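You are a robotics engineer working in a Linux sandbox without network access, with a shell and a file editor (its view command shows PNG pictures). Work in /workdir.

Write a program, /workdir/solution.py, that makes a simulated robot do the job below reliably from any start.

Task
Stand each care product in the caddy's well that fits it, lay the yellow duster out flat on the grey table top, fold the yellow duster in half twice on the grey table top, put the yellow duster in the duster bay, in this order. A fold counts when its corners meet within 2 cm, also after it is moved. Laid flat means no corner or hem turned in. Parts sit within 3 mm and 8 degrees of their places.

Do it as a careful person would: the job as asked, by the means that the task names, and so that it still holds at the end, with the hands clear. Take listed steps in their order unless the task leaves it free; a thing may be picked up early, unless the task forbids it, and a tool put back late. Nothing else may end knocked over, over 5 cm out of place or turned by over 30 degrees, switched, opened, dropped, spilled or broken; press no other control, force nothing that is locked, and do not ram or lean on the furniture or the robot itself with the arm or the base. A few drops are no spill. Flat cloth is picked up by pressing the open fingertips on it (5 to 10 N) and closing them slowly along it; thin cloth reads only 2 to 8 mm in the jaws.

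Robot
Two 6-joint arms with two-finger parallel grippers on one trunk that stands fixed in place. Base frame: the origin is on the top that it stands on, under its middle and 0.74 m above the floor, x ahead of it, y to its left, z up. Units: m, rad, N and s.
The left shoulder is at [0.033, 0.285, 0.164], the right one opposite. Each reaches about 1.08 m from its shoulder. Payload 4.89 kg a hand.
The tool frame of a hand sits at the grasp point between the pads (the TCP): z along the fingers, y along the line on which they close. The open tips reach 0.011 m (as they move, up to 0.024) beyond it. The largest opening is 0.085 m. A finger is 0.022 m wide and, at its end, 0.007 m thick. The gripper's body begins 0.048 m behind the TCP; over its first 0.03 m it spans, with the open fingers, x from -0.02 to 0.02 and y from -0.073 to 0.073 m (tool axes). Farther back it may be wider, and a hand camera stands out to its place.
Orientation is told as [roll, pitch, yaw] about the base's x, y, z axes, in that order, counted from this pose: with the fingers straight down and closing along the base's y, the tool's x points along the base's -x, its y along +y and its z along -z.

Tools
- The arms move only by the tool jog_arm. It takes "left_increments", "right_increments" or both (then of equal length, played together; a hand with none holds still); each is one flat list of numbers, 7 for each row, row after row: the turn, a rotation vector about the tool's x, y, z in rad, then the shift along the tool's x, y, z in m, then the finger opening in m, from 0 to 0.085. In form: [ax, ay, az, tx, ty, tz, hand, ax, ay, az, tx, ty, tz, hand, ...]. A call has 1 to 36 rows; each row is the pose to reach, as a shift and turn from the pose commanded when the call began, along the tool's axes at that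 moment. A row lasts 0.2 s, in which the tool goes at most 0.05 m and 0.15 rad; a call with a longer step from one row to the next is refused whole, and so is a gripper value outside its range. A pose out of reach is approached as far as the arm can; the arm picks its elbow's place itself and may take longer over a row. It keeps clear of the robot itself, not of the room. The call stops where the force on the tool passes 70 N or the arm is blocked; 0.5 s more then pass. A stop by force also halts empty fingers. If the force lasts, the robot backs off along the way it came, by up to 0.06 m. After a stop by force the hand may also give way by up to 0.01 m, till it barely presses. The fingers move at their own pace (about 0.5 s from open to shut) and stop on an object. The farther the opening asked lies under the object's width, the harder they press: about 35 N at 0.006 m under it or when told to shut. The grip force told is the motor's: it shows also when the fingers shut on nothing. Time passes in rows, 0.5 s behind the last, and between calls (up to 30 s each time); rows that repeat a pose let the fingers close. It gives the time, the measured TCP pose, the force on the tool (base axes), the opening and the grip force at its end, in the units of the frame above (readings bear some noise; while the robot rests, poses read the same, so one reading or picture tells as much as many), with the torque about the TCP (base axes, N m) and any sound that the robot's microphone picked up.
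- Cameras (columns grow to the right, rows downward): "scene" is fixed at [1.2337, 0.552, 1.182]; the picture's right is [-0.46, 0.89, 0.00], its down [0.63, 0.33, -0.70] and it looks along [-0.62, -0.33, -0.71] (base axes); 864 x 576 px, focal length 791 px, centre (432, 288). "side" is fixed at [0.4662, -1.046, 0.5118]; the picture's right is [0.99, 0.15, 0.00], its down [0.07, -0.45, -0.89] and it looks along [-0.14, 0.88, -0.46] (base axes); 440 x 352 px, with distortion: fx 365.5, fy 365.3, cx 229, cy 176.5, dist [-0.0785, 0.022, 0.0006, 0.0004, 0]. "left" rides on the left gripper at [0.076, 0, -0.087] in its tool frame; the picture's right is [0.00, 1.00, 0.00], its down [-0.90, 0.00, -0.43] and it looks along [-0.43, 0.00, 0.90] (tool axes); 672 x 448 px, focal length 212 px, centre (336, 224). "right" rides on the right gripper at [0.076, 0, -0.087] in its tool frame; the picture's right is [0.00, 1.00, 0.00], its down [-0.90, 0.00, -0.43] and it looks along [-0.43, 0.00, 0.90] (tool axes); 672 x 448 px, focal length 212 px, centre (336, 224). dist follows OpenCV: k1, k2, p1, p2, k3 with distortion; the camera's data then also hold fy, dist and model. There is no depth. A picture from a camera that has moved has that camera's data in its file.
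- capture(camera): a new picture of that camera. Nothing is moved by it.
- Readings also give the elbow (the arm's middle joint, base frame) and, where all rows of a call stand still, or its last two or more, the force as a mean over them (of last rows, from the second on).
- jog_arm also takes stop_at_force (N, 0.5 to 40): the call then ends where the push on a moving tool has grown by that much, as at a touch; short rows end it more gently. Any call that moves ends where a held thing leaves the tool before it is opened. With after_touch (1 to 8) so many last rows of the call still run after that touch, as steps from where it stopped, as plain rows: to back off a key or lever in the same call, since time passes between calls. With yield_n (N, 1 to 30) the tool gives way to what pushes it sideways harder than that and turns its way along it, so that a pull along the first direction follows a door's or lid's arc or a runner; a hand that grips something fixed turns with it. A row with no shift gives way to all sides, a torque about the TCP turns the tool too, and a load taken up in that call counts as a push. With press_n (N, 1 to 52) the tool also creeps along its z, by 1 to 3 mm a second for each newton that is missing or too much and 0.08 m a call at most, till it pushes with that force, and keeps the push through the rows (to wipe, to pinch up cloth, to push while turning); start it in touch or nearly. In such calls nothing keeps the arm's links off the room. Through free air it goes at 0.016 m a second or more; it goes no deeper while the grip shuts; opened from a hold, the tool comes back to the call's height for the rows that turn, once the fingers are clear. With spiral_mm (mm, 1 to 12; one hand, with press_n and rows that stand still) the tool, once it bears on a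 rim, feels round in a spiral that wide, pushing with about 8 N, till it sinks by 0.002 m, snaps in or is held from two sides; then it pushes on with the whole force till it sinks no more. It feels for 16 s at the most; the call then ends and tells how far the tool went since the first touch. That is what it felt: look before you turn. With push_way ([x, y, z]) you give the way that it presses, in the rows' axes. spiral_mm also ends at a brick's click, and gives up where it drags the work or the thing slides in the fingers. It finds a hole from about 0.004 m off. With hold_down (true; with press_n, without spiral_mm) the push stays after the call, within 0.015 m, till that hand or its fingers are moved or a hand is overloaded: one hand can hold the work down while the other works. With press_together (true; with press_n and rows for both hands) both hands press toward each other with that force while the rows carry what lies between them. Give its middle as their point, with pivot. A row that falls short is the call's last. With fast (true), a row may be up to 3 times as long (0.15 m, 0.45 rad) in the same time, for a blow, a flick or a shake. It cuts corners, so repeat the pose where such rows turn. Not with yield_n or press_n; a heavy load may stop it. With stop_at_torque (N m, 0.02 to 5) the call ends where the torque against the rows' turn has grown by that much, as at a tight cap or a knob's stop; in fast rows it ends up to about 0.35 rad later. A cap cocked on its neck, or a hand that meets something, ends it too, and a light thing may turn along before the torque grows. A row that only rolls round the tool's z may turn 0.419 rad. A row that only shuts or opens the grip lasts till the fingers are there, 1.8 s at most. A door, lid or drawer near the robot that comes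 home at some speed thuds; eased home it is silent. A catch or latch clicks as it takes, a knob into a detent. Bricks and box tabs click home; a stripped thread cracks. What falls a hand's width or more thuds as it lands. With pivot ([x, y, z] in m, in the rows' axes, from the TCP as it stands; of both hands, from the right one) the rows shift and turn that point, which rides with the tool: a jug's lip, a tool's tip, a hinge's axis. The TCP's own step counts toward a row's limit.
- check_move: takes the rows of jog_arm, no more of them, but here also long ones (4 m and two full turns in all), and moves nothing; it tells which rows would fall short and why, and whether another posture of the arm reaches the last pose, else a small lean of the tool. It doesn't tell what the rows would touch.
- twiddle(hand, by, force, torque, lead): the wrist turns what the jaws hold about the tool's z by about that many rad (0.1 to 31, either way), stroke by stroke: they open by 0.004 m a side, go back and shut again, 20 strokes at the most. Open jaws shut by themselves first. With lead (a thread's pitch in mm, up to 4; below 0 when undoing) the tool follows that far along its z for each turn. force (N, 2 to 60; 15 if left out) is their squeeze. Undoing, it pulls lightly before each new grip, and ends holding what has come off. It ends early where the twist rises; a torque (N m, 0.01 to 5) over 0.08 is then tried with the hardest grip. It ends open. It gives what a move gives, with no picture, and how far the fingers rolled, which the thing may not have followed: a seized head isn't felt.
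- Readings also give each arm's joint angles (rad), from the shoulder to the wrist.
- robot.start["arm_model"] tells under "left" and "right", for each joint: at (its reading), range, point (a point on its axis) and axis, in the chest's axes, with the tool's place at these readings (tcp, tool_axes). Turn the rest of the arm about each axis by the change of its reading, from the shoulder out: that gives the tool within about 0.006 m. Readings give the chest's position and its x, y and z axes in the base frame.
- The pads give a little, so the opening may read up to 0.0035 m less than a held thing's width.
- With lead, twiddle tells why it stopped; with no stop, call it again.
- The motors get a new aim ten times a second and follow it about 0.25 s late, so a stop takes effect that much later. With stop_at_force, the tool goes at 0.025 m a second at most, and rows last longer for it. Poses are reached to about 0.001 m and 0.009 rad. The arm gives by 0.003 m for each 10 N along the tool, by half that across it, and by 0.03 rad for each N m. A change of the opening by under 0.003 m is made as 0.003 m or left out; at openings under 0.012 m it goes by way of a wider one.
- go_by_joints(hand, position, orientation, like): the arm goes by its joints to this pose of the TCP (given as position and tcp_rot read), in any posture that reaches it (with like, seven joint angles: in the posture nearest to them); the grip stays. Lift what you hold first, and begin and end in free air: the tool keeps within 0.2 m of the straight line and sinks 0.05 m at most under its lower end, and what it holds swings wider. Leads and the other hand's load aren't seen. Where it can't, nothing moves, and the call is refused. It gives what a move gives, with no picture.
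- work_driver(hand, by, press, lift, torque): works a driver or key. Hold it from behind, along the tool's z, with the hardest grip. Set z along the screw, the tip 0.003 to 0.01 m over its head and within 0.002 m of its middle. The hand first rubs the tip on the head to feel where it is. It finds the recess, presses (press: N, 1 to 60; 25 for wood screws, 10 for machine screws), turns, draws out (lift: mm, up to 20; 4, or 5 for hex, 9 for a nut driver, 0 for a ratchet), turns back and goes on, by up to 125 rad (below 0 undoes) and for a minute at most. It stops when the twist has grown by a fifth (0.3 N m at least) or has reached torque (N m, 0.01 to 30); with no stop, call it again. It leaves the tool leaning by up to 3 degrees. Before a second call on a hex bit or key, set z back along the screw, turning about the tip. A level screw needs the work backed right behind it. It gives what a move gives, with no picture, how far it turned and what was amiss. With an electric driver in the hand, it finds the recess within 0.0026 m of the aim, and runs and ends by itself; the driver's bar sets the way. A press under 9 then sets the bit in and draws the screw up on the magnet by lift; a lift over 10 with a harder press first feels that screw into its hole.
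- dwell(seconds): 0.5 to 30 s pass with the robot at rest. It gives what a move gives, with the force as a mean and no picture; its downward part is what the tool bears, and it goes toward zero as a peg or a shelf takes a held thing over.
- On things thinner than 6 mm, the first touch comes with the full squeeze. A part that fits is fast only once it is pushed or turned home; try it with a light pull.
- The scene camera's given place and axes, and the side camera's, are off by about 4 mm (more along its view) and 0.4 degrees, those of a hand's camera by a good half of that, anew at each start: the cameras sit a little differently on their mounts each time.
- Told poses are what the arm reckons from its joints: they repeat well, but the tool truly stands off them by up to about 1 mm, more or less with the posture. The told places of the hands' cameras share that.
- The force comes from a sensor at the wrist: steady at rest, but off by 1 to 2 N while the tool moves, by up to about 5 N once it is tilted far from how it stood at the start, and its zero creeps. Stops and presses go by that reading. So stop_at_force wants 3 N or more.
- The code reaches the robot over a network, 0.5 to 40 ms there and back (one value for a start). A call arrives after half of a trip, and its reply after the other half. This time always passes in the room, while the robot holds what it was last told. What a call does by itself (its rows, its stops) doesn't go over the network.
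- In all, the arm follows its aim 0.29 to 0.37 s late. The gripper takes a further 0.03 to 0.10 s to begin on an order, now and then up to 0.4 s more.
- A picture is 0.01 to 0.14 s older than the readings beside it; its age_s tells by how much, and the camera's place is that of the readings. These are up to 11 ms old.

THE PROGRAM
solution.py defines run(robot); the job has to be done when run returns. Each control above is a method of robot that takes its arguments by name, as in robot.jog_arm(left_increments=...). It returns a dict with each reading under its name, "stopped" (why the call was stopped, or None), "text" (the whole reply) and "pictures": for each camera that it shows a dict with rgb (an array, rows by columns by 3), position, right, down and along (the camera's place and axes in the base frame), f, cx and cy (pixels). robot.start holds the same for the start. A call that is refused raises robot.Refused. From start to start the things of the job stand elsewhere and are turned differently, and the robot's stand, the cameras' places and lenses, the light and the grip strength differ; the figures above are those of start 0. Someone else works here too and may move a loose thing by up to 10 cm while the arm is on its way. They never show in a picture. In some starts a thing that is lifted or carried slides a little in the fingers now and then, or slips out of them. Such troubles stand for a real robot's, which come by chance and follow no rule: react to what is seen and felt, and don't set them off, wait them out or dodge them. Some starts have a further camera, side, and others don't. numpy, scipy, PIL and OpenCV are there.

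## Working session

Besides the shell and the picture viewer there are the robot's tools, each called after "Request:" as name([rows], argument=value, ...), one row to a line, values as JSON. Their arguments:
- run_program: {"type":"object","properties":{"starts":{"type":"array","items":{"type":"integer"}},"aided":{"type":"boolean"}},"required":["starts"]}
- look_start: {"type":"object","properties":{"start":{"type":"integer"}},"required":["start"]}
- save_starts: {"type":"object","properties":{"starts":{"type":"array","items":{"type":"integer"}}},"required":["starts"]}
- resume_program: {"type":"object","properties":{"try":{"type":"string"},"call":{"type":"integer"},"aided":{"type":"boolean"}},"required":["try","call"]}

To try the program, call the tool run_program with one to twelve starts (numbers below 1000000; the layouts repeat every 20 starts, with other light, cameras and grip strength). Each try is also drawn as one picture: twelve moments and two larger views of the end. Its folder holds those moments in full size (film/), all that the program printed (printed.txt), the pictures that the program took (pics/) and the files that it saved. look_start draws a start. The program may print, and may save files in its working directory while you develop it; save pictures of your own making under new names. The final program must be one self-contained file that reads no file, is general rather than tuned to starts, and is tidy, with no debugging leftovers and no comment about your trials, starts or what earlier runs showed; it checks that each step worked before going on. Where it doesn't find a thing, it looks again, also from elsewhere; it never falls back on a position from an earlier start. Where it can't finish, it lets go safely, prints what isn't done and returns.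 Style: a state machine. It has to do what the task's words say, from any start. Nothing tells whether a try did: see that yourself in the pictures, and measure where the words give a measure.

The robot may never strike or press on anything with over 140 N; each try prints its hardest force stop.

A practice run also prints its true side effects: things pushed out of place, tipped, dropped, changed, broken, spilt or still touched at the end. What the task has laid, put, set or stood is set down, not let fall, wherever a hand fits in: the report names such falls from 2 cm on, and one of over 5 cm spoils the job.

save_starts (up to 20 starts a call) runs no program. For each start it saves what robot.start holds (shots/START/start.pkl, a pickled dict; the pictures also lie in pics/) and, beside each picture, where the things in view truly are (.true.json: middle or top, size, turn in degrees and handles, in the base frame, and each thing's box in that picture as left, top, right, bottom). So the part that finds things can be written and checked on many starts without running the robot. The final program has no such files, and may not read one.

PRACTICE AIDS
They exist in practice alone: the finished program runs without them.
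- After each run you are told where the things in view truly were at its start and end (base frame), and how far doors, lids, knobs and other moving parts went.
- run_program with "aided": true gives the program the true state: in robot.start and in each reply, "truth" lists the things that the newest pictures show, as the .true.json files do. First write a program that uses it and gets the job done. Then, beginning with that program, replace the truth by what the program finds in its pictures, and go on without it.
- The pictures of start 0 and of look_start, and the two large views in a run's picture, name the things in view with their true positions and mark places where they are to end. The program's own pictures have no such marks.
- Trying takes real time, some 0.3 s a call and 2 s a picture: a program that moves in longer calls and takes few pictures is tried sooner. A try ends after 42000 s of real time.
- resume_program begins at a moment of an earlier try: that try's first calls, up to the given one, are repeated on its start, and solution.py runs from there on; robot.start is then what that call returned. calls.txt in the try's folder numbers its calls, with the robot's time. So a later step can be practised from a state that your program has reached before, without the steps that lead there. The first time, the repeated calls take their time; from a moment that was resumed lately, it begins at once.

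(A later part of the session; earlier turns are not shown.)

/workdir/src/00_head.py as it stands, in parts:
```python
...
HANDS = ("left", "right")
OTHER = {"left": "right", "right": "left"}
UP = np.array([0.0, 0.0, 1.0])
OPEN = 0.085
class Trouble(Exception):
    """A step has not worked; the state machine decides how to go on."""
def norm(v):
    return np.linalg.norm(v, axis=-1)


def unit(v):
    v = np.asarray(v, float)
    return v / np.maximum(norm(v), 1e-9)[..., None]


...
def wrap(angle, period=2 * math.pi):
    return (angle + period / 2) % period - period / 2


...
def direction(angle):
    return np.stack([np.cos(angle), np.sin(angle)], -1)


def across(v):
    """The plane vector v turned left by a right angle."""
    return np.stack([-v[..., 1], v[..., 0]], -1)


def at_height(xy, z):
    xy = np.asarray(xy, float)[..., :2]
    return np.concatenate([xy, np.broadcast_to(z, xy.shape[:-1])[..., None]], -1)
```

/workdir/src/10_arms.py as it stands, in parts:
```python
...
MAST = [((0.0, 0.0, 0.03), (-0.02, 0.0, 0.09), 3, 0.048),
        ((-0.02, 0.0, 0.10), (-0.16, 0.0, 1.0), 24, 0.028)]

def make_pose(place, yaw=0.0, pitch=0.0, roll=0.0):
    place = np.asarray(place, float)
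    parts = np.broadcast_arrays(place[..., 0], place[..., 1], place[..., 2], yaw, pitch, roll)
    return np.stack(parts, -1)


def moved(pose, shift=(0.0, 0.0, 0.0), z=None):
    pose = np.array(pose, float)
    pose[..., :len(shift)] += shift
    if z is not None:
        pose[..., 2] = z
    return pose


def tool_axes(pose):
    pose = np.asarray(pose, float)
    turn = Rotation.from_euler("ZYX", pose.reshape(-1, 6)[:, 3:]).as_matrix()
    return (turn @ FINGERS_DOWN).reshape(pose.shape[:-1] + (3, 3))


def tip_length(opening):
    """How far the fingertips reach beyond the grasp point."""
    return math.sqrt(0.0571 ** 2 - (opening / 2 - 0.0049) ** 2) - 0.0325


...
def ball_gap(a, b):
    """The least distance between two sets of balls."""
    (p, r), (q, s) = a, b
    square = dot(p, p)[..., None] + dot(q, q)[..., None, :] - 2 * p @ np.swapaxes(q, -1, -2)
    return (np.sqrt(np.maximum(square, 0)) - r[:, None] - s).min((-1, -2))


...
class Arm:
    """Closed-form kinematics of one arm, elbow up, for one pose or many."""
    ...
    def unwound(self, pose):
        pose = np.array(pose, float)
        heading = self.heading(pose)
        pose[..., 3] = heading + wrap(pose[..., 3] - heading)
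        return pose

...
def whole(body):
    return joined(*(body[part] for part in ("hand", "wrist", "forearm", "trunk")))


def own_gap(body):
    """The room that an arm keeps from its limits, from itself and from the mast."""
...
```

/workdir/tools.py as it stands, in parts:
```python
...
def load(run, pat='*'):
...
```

View /workdir/v/g.png

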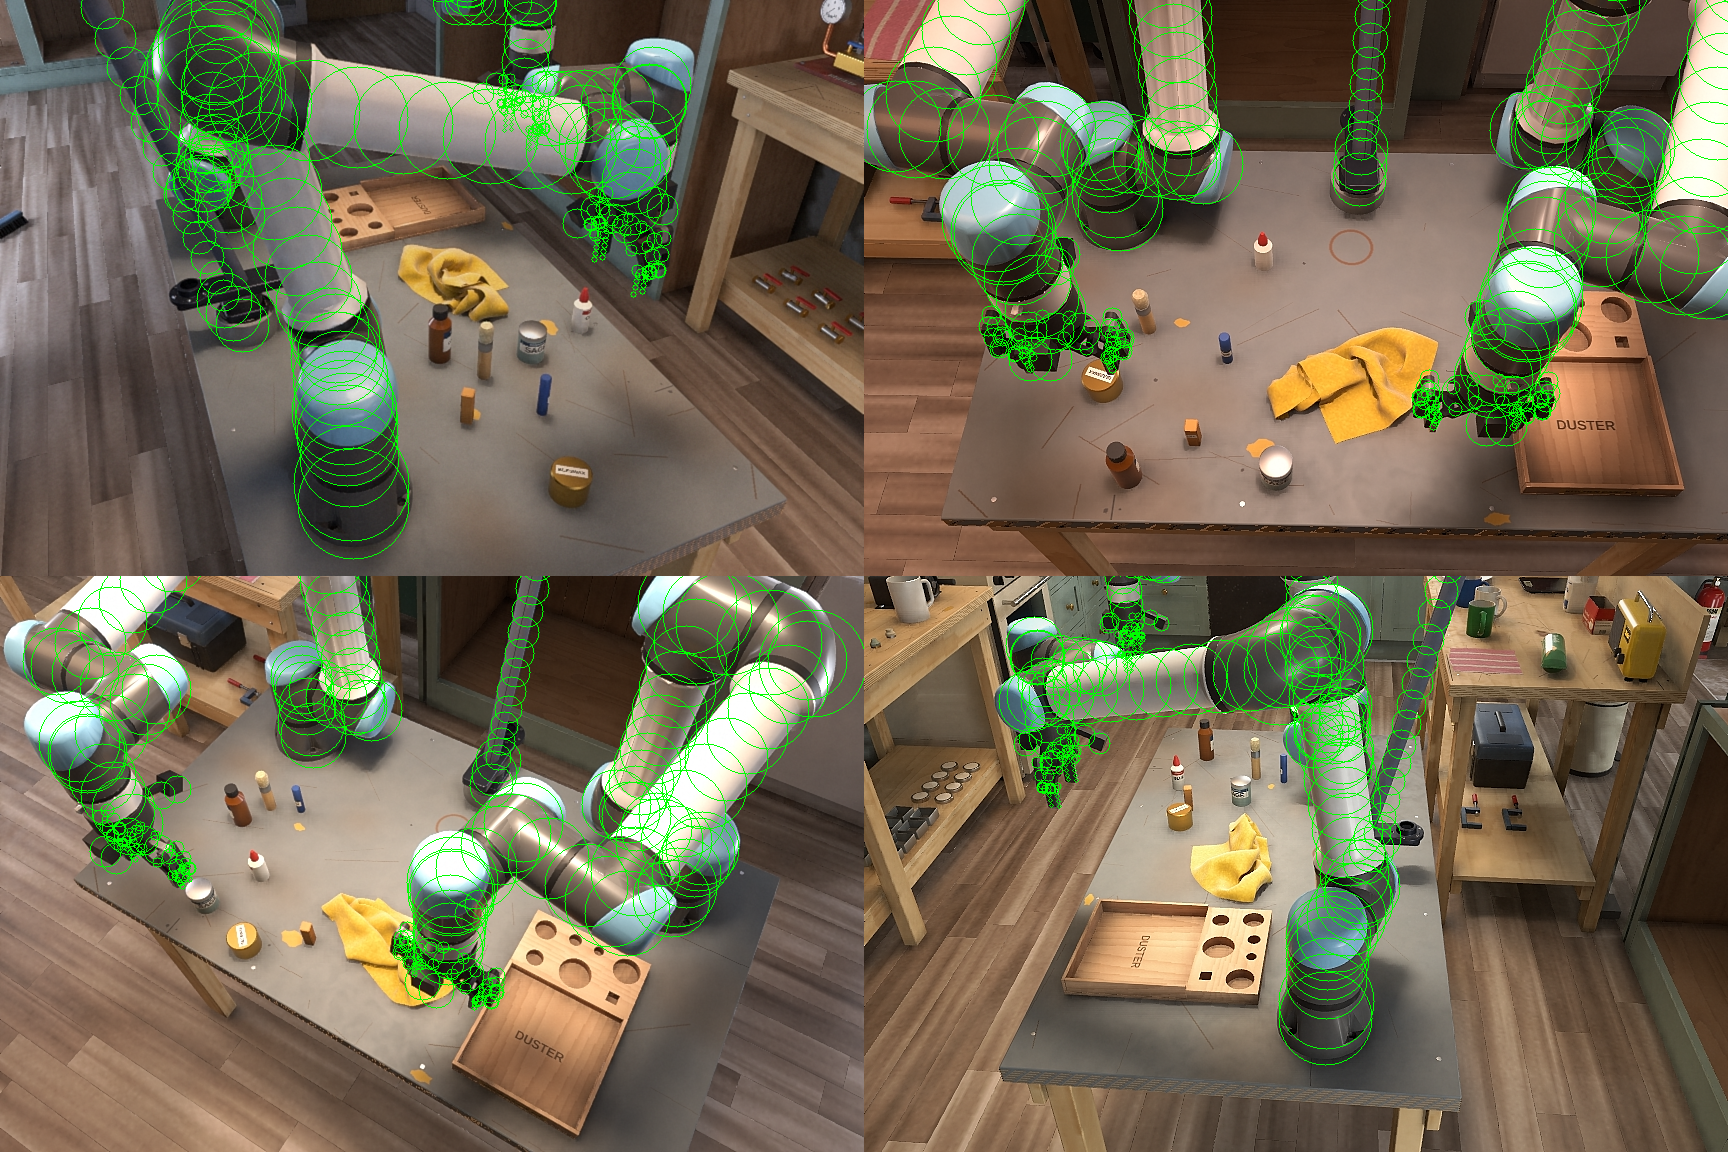

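```bash
cd /workdir; sed -i 's/(-0.16, 0.0, 1.0), 24, 0.028/(-0.24, 0.0, 1.0), 24, 0.030/' src/10_arms.py; cat > src/20_things.py <<'EOF'
# ---------------------------------------------------------------- the things


@dataclass(frozen=True)
class Kind:
    """A product: its outline as (height, radius), and its well in the caddy's frame."""
    name: str
    outline: tuple
    grip_height: float
    well: tuple
    well_radius: float
    square: bool = False

    @property
    def height(self):
        return self.outline[-1][0]

    @property
    def radius(self):
        return max(r for _, r in self.outline)

    def radius_at(self, height):
        return np.interp(height, *zip(*self.outline))

    @property
    def width(self):
        return 2 * float(self.radius_at(self.grip_height))


def millimetres(*pairs):
    return tuple((a / 1000, b / 1000) for a, b in pairs)


KINDS = (
    Kind("beeswax tin", millimetres((0, 27.5), (33, 27.5), (33.1, 28), (43, 28)), 0.038, (0.0225, 0.0), 0.0285),
    Kind("paint pot", millimetres((0, 23), (55, 23), (55.1, 23.5), (59, 23.5)), 0.047, (-0.026, 0.077), 0.024),
    Kind("filler stick", millimetres((0, 9), (60, 9)), 0.047, (0.033, 0.0735), 0.0098, square=True),
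    Kind("scratch pen", millimetres((0, 8), (45, 8), (45.1, 8.5), (75, 8.5)), 0.060, (-0.038, 0.020), 0.0092),
    Kind("glue bottle", millimetres((0, 15), (58, 15), (65, 7), (88, 2.5)), 0.048, (0.031, -0.074), 0.0157),
    Kind("oil bottle", millimetres((0, 19), (78, 19), (88, 11), (89, 12.5), (105, 12.5)), 0.064, (-0.029, -0.0795), 0.0197),
    Kind("wax brush", millimetres((0, 11), (75, 11), (95, 12.5), (106, 8)), 0.066, (-0.037, -0.025), 0.0118),
)
BLOCK_HALF, BLOCK_TOP, WELL_FLOOR = (0.06, 0.11), 0.028, 0.006
BAY_MIDDLE, BAY_HALF, BAY_FLOOR = (0.162, 0.0), (0.102, 0.104), 0.006
WALL, WALL_TOP = 0.006, 0.034


@dataclass
class Product:
    """Where a product is: the middle of its foot, its axis and its turn."""
    kind: Kind
    foot: np.ndarray
    axis: np.ndarray
    turn: float = 0.0

    @property
    def upright(self):
        return self.axis[2] > 0.95

    def point(self, height):
        return self.foot + height * self.axis

    def distance(self, points):
        offset = points - self.foot
        high = offset @ self.axis
        out = norm(offset - high[..., None] * self.axis)
        kind, result = self.kind, np.inf
        for (low, r0), (top, r1) in zip(kind.outline, kind.outline[1:]):
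            radius = max(r0, r1) * (1.3 if kind.square else 1.0)
            result = np.minimum(result, box_distance(out - radius, np.maximum(high - top, low - high)))
        return result


def box_distance(*beyond):
    beyond = np.stack(beyond, -1)
    return norm(np.maximum(beyond, 0)) + np.minimum(beyond.max(-1), 0)


@dataclass
class Caddy:
    """The caddy's frame: the middle of its block of wells, x towards the bay."""
    place: np.ndarray
    turn: float

    def to_base(self, points):
        points = np.array(points, float)
        x = direction(self.turn)
        points[..., :2] = self.place + points[..., :1] * x + points[..., 1:2] * across(x)
        return points

    def from_base(self, points):
        x, offset = direction(self.turn), points[..., :2] - self.place
        return offset @ x, offset @ across(x)

    def seat(self, kind):
        return Product(kind, self.to_base([*kind.well, WELL_FLOOR]), UP, self.turn)

    def distance(self, points):
        (x, y), z = self.from_base(points), points[..., 2]
        block = box_distance(np.abs(x) - BLOCK_HALF[0], np.abs(y) - BLOCK_HALF[1], z - BLOCK_TOP)
        bay = box_distance(np.abs(x - BAY_MIDDLE[0]) - BAY_HALF[0], np.abs(y) - BAY_HALF[1])
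        return np.minimum(block, box_distance(np.abs(bay - WALL / 2) - WALL / 2, z - WALL_TOP))


def room_gap(balls, things):
    centres, radii = balls
    gaps = [(thing.distance(centres) - radii).min(-1) for thing in things]
    return np.minimum.reduce(gaps + [np.full(centres.shape[:-2], 1.0)])


EOF
cat > src/30_motion.py <<'EOF'
# ---------------------------------------------------------------- moving

ROWS_PER_CALL, ROW_SHIFT, ROW_TURN = 36, 0.045, 0.135
OWN_MARGIN, ARMS_MARGIN = 0.012, 0.02


def row_count(a, b, step=ROW_SHIFT):
    turn = Rotation.from_matrix(tool_axes(a).T @ tool_axes(b)).magnitude()
    turn = max(turn, norm(b[3:] - a[3:]))
    return max(1, math.ceil(norm(b[:3] - a[:3]) / step - 1e-6), math.ceil(turn / ROW_TURN))


def traced(poses, step=ROW_SHIFT):
    """All rows along straight lines through these poses, the first included."""
    lines = [np.linspace(a, b, row_count(a, b, step) + 1)[1:] for a, b in zip(poses, poses[1:])]
    return np.concatenate([np.asarray(poses[:1], float)] + lines)


class Hands:
    """Drives the two hands and keeps track of what they were told."""

    def __init__(self, robot):
        self.robot = robot
        self.arm = {hand: Arm(robot.start, hand) for hand in HANDS}
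        self.reading = dict(robot.start)
        self.aim = {hand: self.pose(hand) for hand in HANDS}
        self.opening = {hand: min(self.width(hand), OPEN) for hand in HANDS}

    def pose(self, hand):
        roll, pitch, yaw = self.reading[f"{hand}_tcp_rot"]
        return self.arm[hand].unwound(make_pose(self.reading[f"{hand}_position"], yaw, pitch, roll))

    def width(self, hand):
        return self.reading[f"{hand}_width"]

    def body(self, hand, pose=None):
        return self.arm[hand].body(self.aim[hand] if pose is None else pose, self.opening[hand])

    def call(self, name, **arguments):
        try:
            reply = getattr(self.robot, name)(**arguments)
        except self.robot.Refused as refusal:
            raise Trouble(f"{name} was refused: {refusal}") from refusal
        self.reading.update(reply)
        return reply

    def increments(self, hand, poses, openings):
        axes = tool_axes(self.aim[hand])
        turns = Rotation.from_matrix(axes.T @ tool_axes(poses)).as_rotvec()
        shifts = (poses[:, :3] - self.aim[hand][:3]) @ axes
        return np.column_stack([turns, shifts, np.clip(openings, 0, OPEN)]).ravel().tolist()

    def play(self, rows, openings=None, **options):
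        """Play rows of poses for one hand or both; tells why they stopped, or None."""
        count = len(next(iter(rows.values())))
        openings = {hand: np.broadcast_to((openings or {}).get(hand, self.opening[hand]), count)
                    for hand in rows}
        for first in range(0, count, ROWS_PER_CALL):
            part = slice(first, first + ROWS_PER_CALL)
            lists = {f"{hand}_increments": self.increments(hand, np.asarray(poses[part]), openings[hand][part])
                     for hand, poses in rows.items()}
            stopped = self.call("jog_arm", **lists, **options)["stopped"]
            for hand, poses in rows.items():
                self.aim[hand], self.opening[hand] = np.array(poses[part][-1]), float(openings[hand][part][-1])
                self.follow(hand, bool(stopped) or "press_n" in options)
            if stopped:
                return stopped
        return None

    def follow(self, hand, cut_short):
        """Take the aim from the readings where the rows no longer tell it."""
        pose = self.pose(hand)
        if norm(pose[3:] - self.aim[hand][3:]) > 0.03:
            self.aim[hand] = pose
        elif cut_short or norm(pose[:3] - self.aim[hand][:3]) > 0.006:
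            self.aim[hand][:3] = pose[:3]

    def move(self, paths, step=ROW_SHIFT, openings=None, **options):
        """Go through lists of poses, the hands in step; tells why it stopped, or None."""
        paths = {hand: [self.aim[hand], *np.reshape(path, (-1, 6))] for hand, path in paths.items()}
        rows = {hand: [] for hand in paths}
        for leg in range(1, max(map(len, paths.values()))):
            ends = {hand: (path[min(leg, len(path)) - 1], path[min(leg, len(path) - 1)])
                    for hand, path in paths.items()}
            count = max(row_count(a, b, step) for a, b in ends.values())
            for hand, (a, b) in ends.items():
                rows[hand] += list(np.linspace(a, b, count + 1)[1:])
        return self.play(rows, openings, **options)

    def go(self, paths, step=ROW_SHIFT, openings=None):
        """A move through free air, which has to arrive."""
        stopped = self.move(paths, step, openings)
        if stopped:
            raise Trouble(stopped)
        for hand, path in paths.items():
            if norm(self.pose(hand)[:3] - np.reshape(path, (-1, 6))[-1, :3]) > 0.015:
                raise Trouble(f"the {hand} hand fell short")

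    def settle(self, hand, pose, tolerance=0.0003):
        """Nudge the hand until its reading, not only its aim, is at this pose."""
        for _ in range(3):
            error = pose - self.pose(hand)
            if norm(error[:2]) < tolerance and abs(error[2]) < 3 * tolerance:
                return
            self.go({hand: moved(self.aim[hand], error[:3])})

    def grip(self, openings):
        return self.play({hand: [self.aim[hand]] for hand in openings}, openings)

    def gap(self, hand, poses, opening, things, other=None):
        """The room that each pose leaves; below zero it must not be used."""
        body = self.arm[hand].body(poses, opening)
        balls = whole(body)
        other = whole(self.body(OTHER[hand], other))
        above_table = (body["hand"][0][..., 2] - body["hand"][1]).min(-1) + 0.012
        return np.minimum.reduce([own_gap(body) - OWN_MARGIN, ball_gap(balls, other) - ARMS_MARGIN,
                                  room_gap(balls, things), above_table])

    def route(self, hand, start, goal, things, lowest=0.0, other=None):
        """The shortest of a few simple ways between two poses that keeps clear."""
        ways = [[goal]]
        for z in (max(start[2], goal[2], lowest), 0.22, 0.32, 0.42):
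            first, last = moved(start, z=max(z, start[2])), moved(goal, z=max(z, goal[2]))
            ways.append([first, last, goal])
            for x, share in itertools.product((0.36, 0.48), (0.15, 0.5, 0.85)):
                via = first + share * (last - first)
                via[0] = max(via[0], x)
                ways += [[via, goal], [first, via, last, goal]]
        lengths = [len(traced([start] + way)) for way in ways]
        ends = self.gap(hand, np.array([start, goal]), self.opening[hand], things, other)
        for index in np.argsort(lengths, kind="stable"):
            poses = traced([start] + ways[index], 0.02)
            if poses[:, 2].min() < lowest - 1e-6:
                continue
            gaps = self.gap(hand, poses, self.opening[hand], things, other)
            if gaps.min() >= min(0.008, ends.min() - 0.001):
                return ways[index]
        return None

    def travel(self, hand, goal, things, opening=None, lowest=0.0):
        goal = self.arm[hand].unwound(goal)
        way = self.route(hand, self.aim[hand], goal, things, lowest)
        if way is None:
            raise Trouble(f"no clear way for the {hand} hand")
        self.go({hand: way}, openings=None if opening is None else {hand: opening})


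EOF
cat > src/50_plan.py <<'EOF'
# ---------------------------------------------------------------- planning the grips

PARKED = {"left": make_pose([0.50, 0.50, 0.40]), "right": make_pose([0.50, -0.50, 0.40])}
PITCHES = (0.0, 0.26, -0.2, 0.45, -0.35, 0.7, 0.95)
PAD_INSET, PICK_PLAY, PLACE_PLAY = 0.010, 0.028, 0.010
CARRY_FOOT = 0.135


def hold_pose(product, yaw, pitch):
    """The pose in which the pads lie on a standing product at its grip height."""
    kind = product.kind
    pose = make_pose(product.point(kind.grip_height), yaw, pitch)
    pose[..., :3] -= (tip_length(kind.width) - PAD_INSET) * tool_axes(pose)[..., 2]
    return pose


def best_hold(hands, hand, product, pitch, play, things):
    """The best (cost, pose) for holding a standing product from above, or None."""
    arm, kind = hands.arm[hand], product.kind
    yaws = product.turn + np.arange(4) * math.pi / 2 if kind.square else np.arange(24) * math.pi / 12
    poses = arm.unwound(hold_pose(product, yaws, pitch))
    opening = min(OPEN, kind.width + play)
    rises = (0.0, 0.025, 0.05, CARRY_FOOT - product.foot[2])
    column = np.array([moved(poses, (0, 0, rise)) for rise in rises])
    gaps = hands.gap(hand, column, opening, things, PARKED[OTHER[hand]]).min(0)
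    costs = (np.maximum(0.014 - gaps, 0) * 150 + 0.15 * np.abs(poses[:, 3]) + 2.0 * abs(pitch)
             + np.where(gaps < 0.002, np.inf, 0))
    best = np.argmin(costs)
    return (costs[best], poses[best]) if np.isfinite(costs[best]) else None


def plan_transfer(hands, product, seat, things):
    """The (cost, hand, pick pose, place pose) that takes a product to a seat, or None."""
    plans = []
    for pitch, hand in itertools.product(PITCHES, HANDS):
        if plans and min(plan[0] for plan in plans) < 4.0 * abs(pitch):
            continue
        pick = best_hold(hands, hand, product, pitch, PICK_PLAY, things)
        place = pick and best_hold(hands, hand, seat, pitch, PLACE_PLAY, things)
        if place:
            change = 0.0 if norm(hands.aim[OTHER[hand]] - PARKED[OTHER[hand]]) < 0.05 else 0.4
            plans.append((pick[0] + place[0] + change, hand, pick[1], place[1]))
    return min(plans, key=lambda plan: plan[0], default=None)


EOF
cat > exp/t_plan.py <<'EOF'
import sys,time; sys.path.insert(0,'/workdir')
for f in ('00_head','10_arms','20_things','30_motion','50_plan'): exec(open(f'/workdir/src/{f}.py').read())
import pickle,glob,json
NAMES={'beeswax tin':'beeswax tin','paint pot':'touch-up paint pot','filler stick':'wax filler stick','scratch pen':'scratch pen','glue bottle':'glue bottle','oil bottle':'oak oil bottle','wax brush':'wax brush'}
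class R: pass
for i in range(20):
    T={}
    for f in glob.glob(f'shots/{i}/pics/*.true.json'):
        for t in json.load(open(f))['things']: T[t['name']]=t
    r=R(); r.start=pickle.load(open(f'shots/{i}/start.pkl','rb'))
    H=Hands(r); H.aim=dict(PARKED)
    cad=Caddy(np.array(T['oak caddy']['centre'][:2])-[0.105,0],0.0)
    P={k.name:Product(k,at_height(T[NAMES[k.name]]['centre'],0.0),UP,math.radians(T[NAMES[k.name]]['yaw'])) for k in KINDS}
    todo=[k for k in KINDS]; out=[]; t0=time.time()
    while todo:
        for k in todo:
            things=[cad]+[p for n,p in P.items() if n!=k.name]
            pl=plan_transfer(H,P[k.name],cad.seat(k),things)
            if pl: break
        else:
            out.append('STUCK '+str([k.name for k in todo])); break
        c,h,a,b=pl; H.aim=dict(PARKED); H.aim[h]=moved(b,(0,0,.13)); H.opening[h]=k.width
        way=H.route(h,moved(a,(0,0,CARRY_FOOT)),moved(b,(0,0,CARRY_FOOT-.006)),things,a[2]+CARRY_FOOT-.007)
        out.append('%s %s c%.1f p%.2f y%.1f/%.1f w%s'%(k.name.split()[-1][:3] if 'bottle' not in k.name else k.name[:3],h[0],c,a[4],a[3],b[3],way and len(way)))
        P[k.name]=cad.seat(k); todo.remove(k)
    print(i,'%.1fs'%(time.time()-t0),' | '.join(out))
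EOF
python3 exp/t_plan.py
```

```text
0 1.9s tin l c1.0 p0.00 y0.0/0.0 w1 | pot r c1.6 p0.26 y0.5/-0.8 w2 | sti r c2.2 p-0.20 y-1.4/1.6 w1 | pen r c1.2 p0.26 y0.0/-0.3 w1 | glu l c0.4 p0.00 y0.0/0.0 w1 | oil l c0.1 p0.00 y0.0/-0.5 w1 | bru r c3.4 p-0.20 y-0.0/3.9 w1
1 1.8s tin r c1.4 p0.00 y-0.0/2.9 w1 | pot l c0.7 p0.00 y-0.0/-1.8 w1 | sti l c0.2 p0.00 y-1.2/0.0 w1 | pen l c2.1 p-0.20 y-2.1/0.8 w1 | glu l c0.0 p0.00 y-0.0/0.0 w1 | oil l c1.2 p0.26 y1.3/-0.0 w1 | bru l c2.0 p0.26 y0.5/1.0 w1
2 1.8s tin l c1.0 p0.00 y0.0/-0.0 w1 | pot l c1.1 p0.26 y0.3/-0.0 w1 | sti l c0.0 p0.00 y0.2/0.0 w1 | pen l c1.2 p-0.20 y-1.3/1.3 w1 | glu r c0.9 p0.00 y0.0/3.1 w1 | oil l c0.4 p0.00 y-0.0/0.0 w1 | bru r c4.1 p0.70 y-0.0/0.3 w2
3 2.0s tin r c3.3 p0.45 y1.0/0.0 w1 | pot r c1.1 p0.26 y0.0/-0.0 w1 | sti r c0.1 p0.00 y-0.5/0.0 w1 | pen r c2.1 p-0.35 y-0.8/2.9 w1 | glu l c0.4 p0.00 y0.0/0.0 w1 | oil l c0.0 p0.00 y0.0/-0.0 w1 | bru l c3.7 p0.70 y-0.0/0.3 w2
4 2.0s tin l c1.0 p0.00 y0.0/-0.0 w1 | pot l c0.1 p0.00 y0.5/-0.0 w2 | sti l c0.1 p0.00 y0.6/-0.0 w1 | pen l c1.9 p0.45 y-0.0/0.8 w1 | glu l c0.0 p0.00 y0.0/0.0 w1 | oil r c2.2 p0.45 y-0.0/0.0 w2 | bru l c1.5 p-0.20 y0.3/1.8 w1
5 1.1s tin r c1.4 p0.00 y-0.0/2.9 w1 | pot l c0.7 p0.00 y-0.0/-1.8 w1 | sti r c0.5 p0.00 y0.9/0.0 w1 | pen l c0.5 p0.00 y-0.0/0.8 w1 | glu l c0.0 p0.00 y0.0/0.0 w1 | oil l c0.2 p0.00 y-0.5/-0.0 w1 | bru l c0.2 p0.00 y0.5/-1.0 w1
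6 1.5s tin r c1.2 p0.00 y0.0/0.3 w1 | pot r c3.0 p0.70 y0.0/0.0 w2 | sti r c0.6 p0.00 y0.7/3.1 w1 | pen l c0.6 p0.00 y-0.5/0.8 w1 | glu r c0.4 p0.00 y-0.3/-0.0 w1 | oil r c0.0 p0.00 y0.0/-0.0 w1 | bru l c1.6 p-0.20 y-1.3/-1.0 w1
7 1.5s tin r c1.0 p0.00 y0.0/-0.3 w1 | pot r c1.1 p0.26 y-0.0/-0.3 w1 | sti r c0.0 p0.00 y-0.0/0.0 w1 | pen l c1.4 p-0.20 y0.0/1.3 w1 | glu r c0.9 p0.00 y0.0/3.1 w1 | oil l c1.2 p-0.20 y-0.3/0.0 w1 | bru l c0.2 p0.00 y0.5/-1.0 w2
8 1.6s tin l c1.0 p0.00 y0.0/0.0 w1 | pot l c1.1 p-0.20 y-0.0/2.1 w1 | sti l c0.0 p0.00 y0.3/0.0 w1 | pen r c2.5 p-0.35 y-1.0/2.9 w2 | glu l c0.4 p0.00 y-0.0/-0.0 w1 | oil l c0.0 p0.00 y-0.0/0.0 w1 | bru l c1.4 p0.26 y-0.0/-1.3 w1
9 1.6s tin l c1.0 p0.00 y0.0/0.0 w1 | pot r c2.5 p0.45 y0.5/-1.0 w2 | sti l c0.5 p0.00 y0.6/-0.0 w1 | pen l c1.3 p0.26 y0.5/-0.3 w1 | glu r c0.4 p0.00 y0.0/0.0 w1 | oil l c0.7 p0.00 y-0.0/-2.1 w1 | bru l c1.2 p-0.20 y0.8/1.8 w1
10 1.9s tin l c1.0 p0.00 y0.0/-0.0 w1 | pot l c1.9 p0.45 y-0.0/-0.0 w1 | sti l c0.0 p0.00 y0.3/-0.0 w1 | pen l c1.2 p0.26 y0.0/-0.3 w1 | glu l c0.0 p0.00 y-0.0/0.0 w1 | oil l c0.4 p0.00 y-0.0/-2.1 w1 | bru r c2.9 p-0.20 y0.0/2.4 w2
11 3.7s tin l c1.1 p0.00 y0.5/0.0 w1 | pot l c2.0 p0.45 y0.0/-0.5 w1 | sti l c0.5 p0.00 y0.2/3.1 w1 | glu l c0.0 p0.00 y-0.0/0.0 w1 | oil l c1.9 p-0.35 y-1.3/0.3 w1 | bru l c1.4 p-0.20 y-2.4/1.6 w1 | STUCK ['scratch pen']
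12 1.7s tin l c1.0 p0.00 y0.0/-0.0 w1 | pot r c4.1 p0.45 y1.8/-1.0 w2 | sti l c0.4 p0.00 y-0.1/0.0 w1 | pen l c1.2 p0.26 y0.0/-0.3 w1 | glu l c0.0 p0.00 y0.0/0.0 w1 | oil l c0.4 p0.00 y-0.0/-2.1 w1 | bru r c2.9 p-0.20 y-0.3/2.4 w2
13 1.6s tin l c1.0 p0.00 y0.0/-0.0 w1 | pot l c1.0 p0.26 y0.0/-0.0 w1 | sti r c0.5 p0.00 y0.7/0.0 w1 | pen r c2.1 p-0.35 y-0.5/2.9 w2 | glu r c0.5 p0.00 y0.0/3.1 w1 | oil l c0.4 p0.00 y0.0/0.0 w1 | bru l c3.7 p0.70 y0.0/0.3 w2
14 1.7s tin l c1.0 p0.00 y0.0/0.0 w1 | pot l c0.0 p0.00 y-0.0/0.0 w2 | sti r c3.2 p-0.35 y-0.9/1.6 w2 | pen r c1.7 p0.26 y0.8/-0.8 w2 | glu r c0.0 p0.00 y-0.0/0.0 w1 | oil l c0.8 p0.00 y-0.0/-2.1 w1 | bru r c2.9 p-0.20 y0.0/2.4 w2
15 1.9s tin l c1.0 p0.00 y0.0/0.0 w1 | pot r c1.7 p0.26 y1.6/0.0 w2 | sti r c0.1 p0.00 y-0.8/0.0 w2 | pen l c1.5 p-0.20 y0.5/1.3 w1 | glu r c0.9 p0.00 y-0.0/3.1 w1 | oil l c0.4 p0.00 y-0.0/-0.0 w1 | bru r c4.1 p0.70 y-0.0/0.3 w1
16 1.8s tin l c1.0 p0.00 y0.0/0.0 w1 | pot l c0.0 p0.00 y-0.0/0.0 w2 | sti l c0.1 p0.00 y0.5/0.0 w1 | pen l c1.3 p0.26 y-0.3/-0.3 w1 | glu l c0.0 p0.00 y-0.0/-0.0 w1 | oil r c2.5 p-0.35 y-1.6/2.9 w2 | bru r c2.5 p-0.20 y-0.0/2.4 w2
17 2.0s tin l c1.0 p0.00 y0.0/-0.0 w1 | pot r c2.4 p0.45 y0.3/-0.3 w1 | sti r c0.2 p0.00 y1.2/0.0 w2 | pen l c1.4 p-0.20 y0.0/1.3 w1 | glu r c0.9 p0.00 y0.0/3.1 w1 | oil l c0.4 p0.00 y-0.0/-0.0 w1 | bru r c4.1 p0.70 y0.0/0.3 w2
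18 1.5s tin r c2.7 p0.26 y1.3/-0.5 w1 | pot l c0.4 p0.00 y0.0/0.0 w2 | sti l c0.1 p0.00 y-0.7/0.0 w1 | pen l c1.3 p0.26 y-0.3/-0.3 w1 | glu l c0.0 p0.00 y-0.0/-0.0 w1 | oil l c0.3 p0.00 y0.0/-2.1 w1 | bru l c1.1 p-0.20 y0.0/1.8 w1
19 1.5s tin r c1.0 p0.00 y0.0/-0.3 w2 | pot r c1.1 p0.26 y0.0/-0.3 w1 | sti r c0.1 p0.00 y-0.8/0.0 w1 | pen l c2.0 p-0.20 y-2.9/1.3 w1 | glu r c1.6 p0.26 y0.8/0.0 w1 | oil l c0.4 p0.00 y0.0/-0.0 w1 | bru l c0.2 p0.00 y-0.0/-1.0 w1
```

```bash
cd /workdir; cat > exp/dev.py <<'EOF'
import pickle, time
NAMES={'beeswax tin':'beeswax tin','paint pot':'touch-up paint pot','filler stick':'wax filler stick','scratch pen':'scratch pen','glue bottle':'glue bottle','oil bottle':'oak oil bottle','wax brush':'wax brush'}
TRUTH={}
def log(H,*a):
    print('[%.1f]'%H.reading['time'],*[np.round(x,4).tolist() if isinstance(x,np.ndarray) else x for x in a])
_n=[0]
def snap(H,cam,tag):
    r=H.call('capture',camera=cam); p=dict(r['pictures'][cam]); _n[0]+=1
    for t in r.get('truth') or []:
        o=TRUTH.get(t['name'])
        if o and 'centre' in o and 'tilt' in o and norm(np.subtract(o['centre'],t['centre']))>.004: log(H,'   truth moved',t['name'],o['centre'],'->',t['centre'],t['tilt'])
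        TRUTH[t['name']]=t
    p.update(cam=cam,tag=tag,truth=dict(TRUTH),seen=[t['name'] for t in r.get('truth') or []],poses={h:H.pose(h) for h in HANDS},aims=dict(H.aim),widths={h:H.width(h) for h in HANDS},time=H.reading['time'])
    p['png']=cv2.imencode('.png',p['rgb'][:,:,::-1])[1]; q=dict(p); del q['rgb']
    pickle.dump(q,open('cap_%03d_%s.pkl'%(_n[0],tag.replace(' ','_')),'wb'))
    return p
EOF
cat > exp/e3.py <<'EOF'
def true_product(k):
    t=TRUTH[NAMES[k.name]]
    return Product(k,at_height(t['centre'],t['foot_top_z'][0]),UP,math.radians(t['yaw']))
def look_poses(H,hand,target,things,dist=0.19):
    yaw,pitch=np.meshgrid(np.arange(12)*math.pi/6,(0,-.3,.3,-.55))
    poses=make_pose([0,0,0],yaw.ravel(),pitch.ravel()); A=tool_axes(poses)
    poses[:,:3]=target-A@(np.array([.076,0,-.087])+dist*unit([-.2,0,1]))
    poses=H.arm[hand].unwound(poses)
    ok=H.gap(hand,poses,OPEN,things,PARKED[OTHER[hand]])>.015
    return poses[ok]
def run(robot):
    H=Hands(robot)
    for t in robot.start['truth']: TRUTH[t['name']]=t
    cad=Caddy(np.array(TRUTH['oak caddy']['centre'][:2])-[0.105,0],0.0)
    things=lambda *ex:[cad]+[true_product(k) for k in KINDS if k not in ex and NAMES[k.name] in TRUTH]
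    for l,r in (((.48,.33,.30,0,.15,0),(.52,-.28,.26,0,.1,0)),((.50,.50,.40,0,0,0),(.36,-.28,.26,0,.45,0)),(None,(.42,-.10,.26,.3,.3,0))):
        H.go({'right':np.array(r,float),**({'left':np.array(l,float)} if l else {})},openings={'left':OPEN,'right':OPEN})
        log(H,'err',H.pose('right')-H.aim['right'])
        if l: snap(H,'left','survey')
        snap(H,'right','survey')
    for r in ((.45,-.52,.26,-.4,.4,0),):
        try: H.travel('right',np.array(r,float),things()); snap(H,'right','extra')
        except Trouble as e: log(H,e)
    snap(H,'scene','scene')
    def park(h):
        if norm(H.aim[h]-PARKED[h])>.01: H.travel(h,PARKED[h],things())
    for hand in HANDS:
        park(OTHER[hand])
        C=look_poses(H,hand,at_height(cad.place,.028),things()); used=[]
        for j in range(3):
            cost=np.abs(C[:,4])+(.1*np.abs(C[:,3]) if not used else -np.min([np.minimum(np.abs(wrap(C[:,3]-u[3])),1.6) for u in used],0)+.1*np.abs(C[:,3]-used[-1][3]))
            used.append(C[np.argmin(cost)])
            try: H.travel(hand,used[-1],things()); snap(H,hand,'calib'); log(H,'calib',hand,used[-1],H.pose(hand)-H.aim[hand])
            except Trouble as e: log(H,e)
    for k in KINDS:
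      for attempt in range(2):
        try:
            P=true_product(k)
            if TRUTH[NAMES[k.name]]['tilt']>10: log(H,'tipped',k.name); break
            pl=plan_transfer(H,P,cad.seat(k),things(k))
            if not pl: log(H,'no plan',k.name); break
            c,hand,a,b=pl; log(H,'PLAN',k.name,hand,a,b)
            park(OTHER[hand]); w=min(OPEN,k.width+PICK_PLAY)
            H.travel(hand,moved(a,(0,0,k.height-k.grip_height+.035)),things(),w)
            snap(H,hand,'hover '+k.name)
            if norm(true_product(k).foot-P.foot)>.004: continue
            s=H.move({hand:a},stop_at_force=5); log(H,'down',s,H.pose(hand)-a)
            H.settle(hand,a)
            snap(H,hand,'around '+k.name)
            if norm(true_product(k).foot-P.foot)>.004:
                H.go({hand:moved(a,(0,0,.1))}); continue
            H.grip({hand:k.width-.005}); log(H,'grip',H.width(hand),H.reading[hand+'_gripper_force'],H.reading[hand+'_wrist_force'])
            snap(H,hand,'gripped '+k.name)
            H.go({hand:moved(a,(0,0,CARRY_FOOT))}); log(H,'lifted',H.width(hand),H.reading[hand+'_gripper_force'],H.reading[hand+'_wrist_force'])
            snap(H,hand,'lifted '+k.name)
            H.travel(hand,moved(b,(0,0,CARRY_FOOT-.006)),things(k),lowest=a[2]+CARRY_FOOT-.007)
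            snap(H,hand,'over '+k.name)
            top=moved(b,(0,0,BLOCK_TOP-WELL_FLOOR+.006))
            H.go({hand:top}); log(H,'above',H.pose(hand)-top); H.settle(hand,top); log(H,'settled',H.pose(hand)-top,H.width(hand))
            snap(H,hand,'above '+k.name); log(H,TRUTH[NAMES[k.name]])
            s=H.move({hand:moved(H.aim[hand],z=b[2]-.003)},stop_at_force=5); log(H,'insert',bool(s),H.pose(hand)-b,H.reading[hand+'_wrist_force'])
            if H.pose(hand)[2]-b[2]>.008:
                snap(H,hand,'rim '+k.name)
                way=(tool_axes(H.aim[hand]).T@-UP).tolist()
                s=H.play({hand:[H.aim[hand]]*2},press_n=8,spiral_mm=4,push_way=way); log(H,'spiral',s,H.pose(hand)-b,H.reading[hand+'_wrist_force']); print(H.reading['text'][:500])
                if H.pose(hand)[2]-b[2]>.003:
                    s=H.move({hand:moved(H.aim[hand],z=b[2]-.003)},stop_at_force=6); log(H,'insert2',bool(s),H.pose(hand)-b,H.reading[hand+'_wrist_force'])
            snap(H,hand,'in '+k.name)
            H.grip({hand:k.width+PLACE_PLAY})
            H.go({hand:moved(H.aim[hand],(0,0,.11))})
            snap(H,hand,'left '+k.name); log(H,'END',k.name,TRUTH[NAMES[k.name]]['centre'],TRUTH[NAMES[k.name]]['tilt'],cad.seat(k).foot)
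            break
        except Trouble as e:
            log(H,'TROUBLE',e); print(H.reading['text'][:300]); snap(H,hand,'trouble '+k.name); snap(H,'scene','trouble scene')
            H.grip({hand:OPEN}); H.move({hand:moved(H.aim[hand],z=.25)}); snap(H,hand,'trouble2 '+k.name)
    for h in HANDS: park(h)
    snap(H,'scene','scene')
EOF
cat src/00_head.py src/10_arms.py src/20_things.py src/30_motion.py src/50_plan.py exp/dev.py exp/e3.py > solution.py; python3 -c "import solution"
```

```text
(no output)
```

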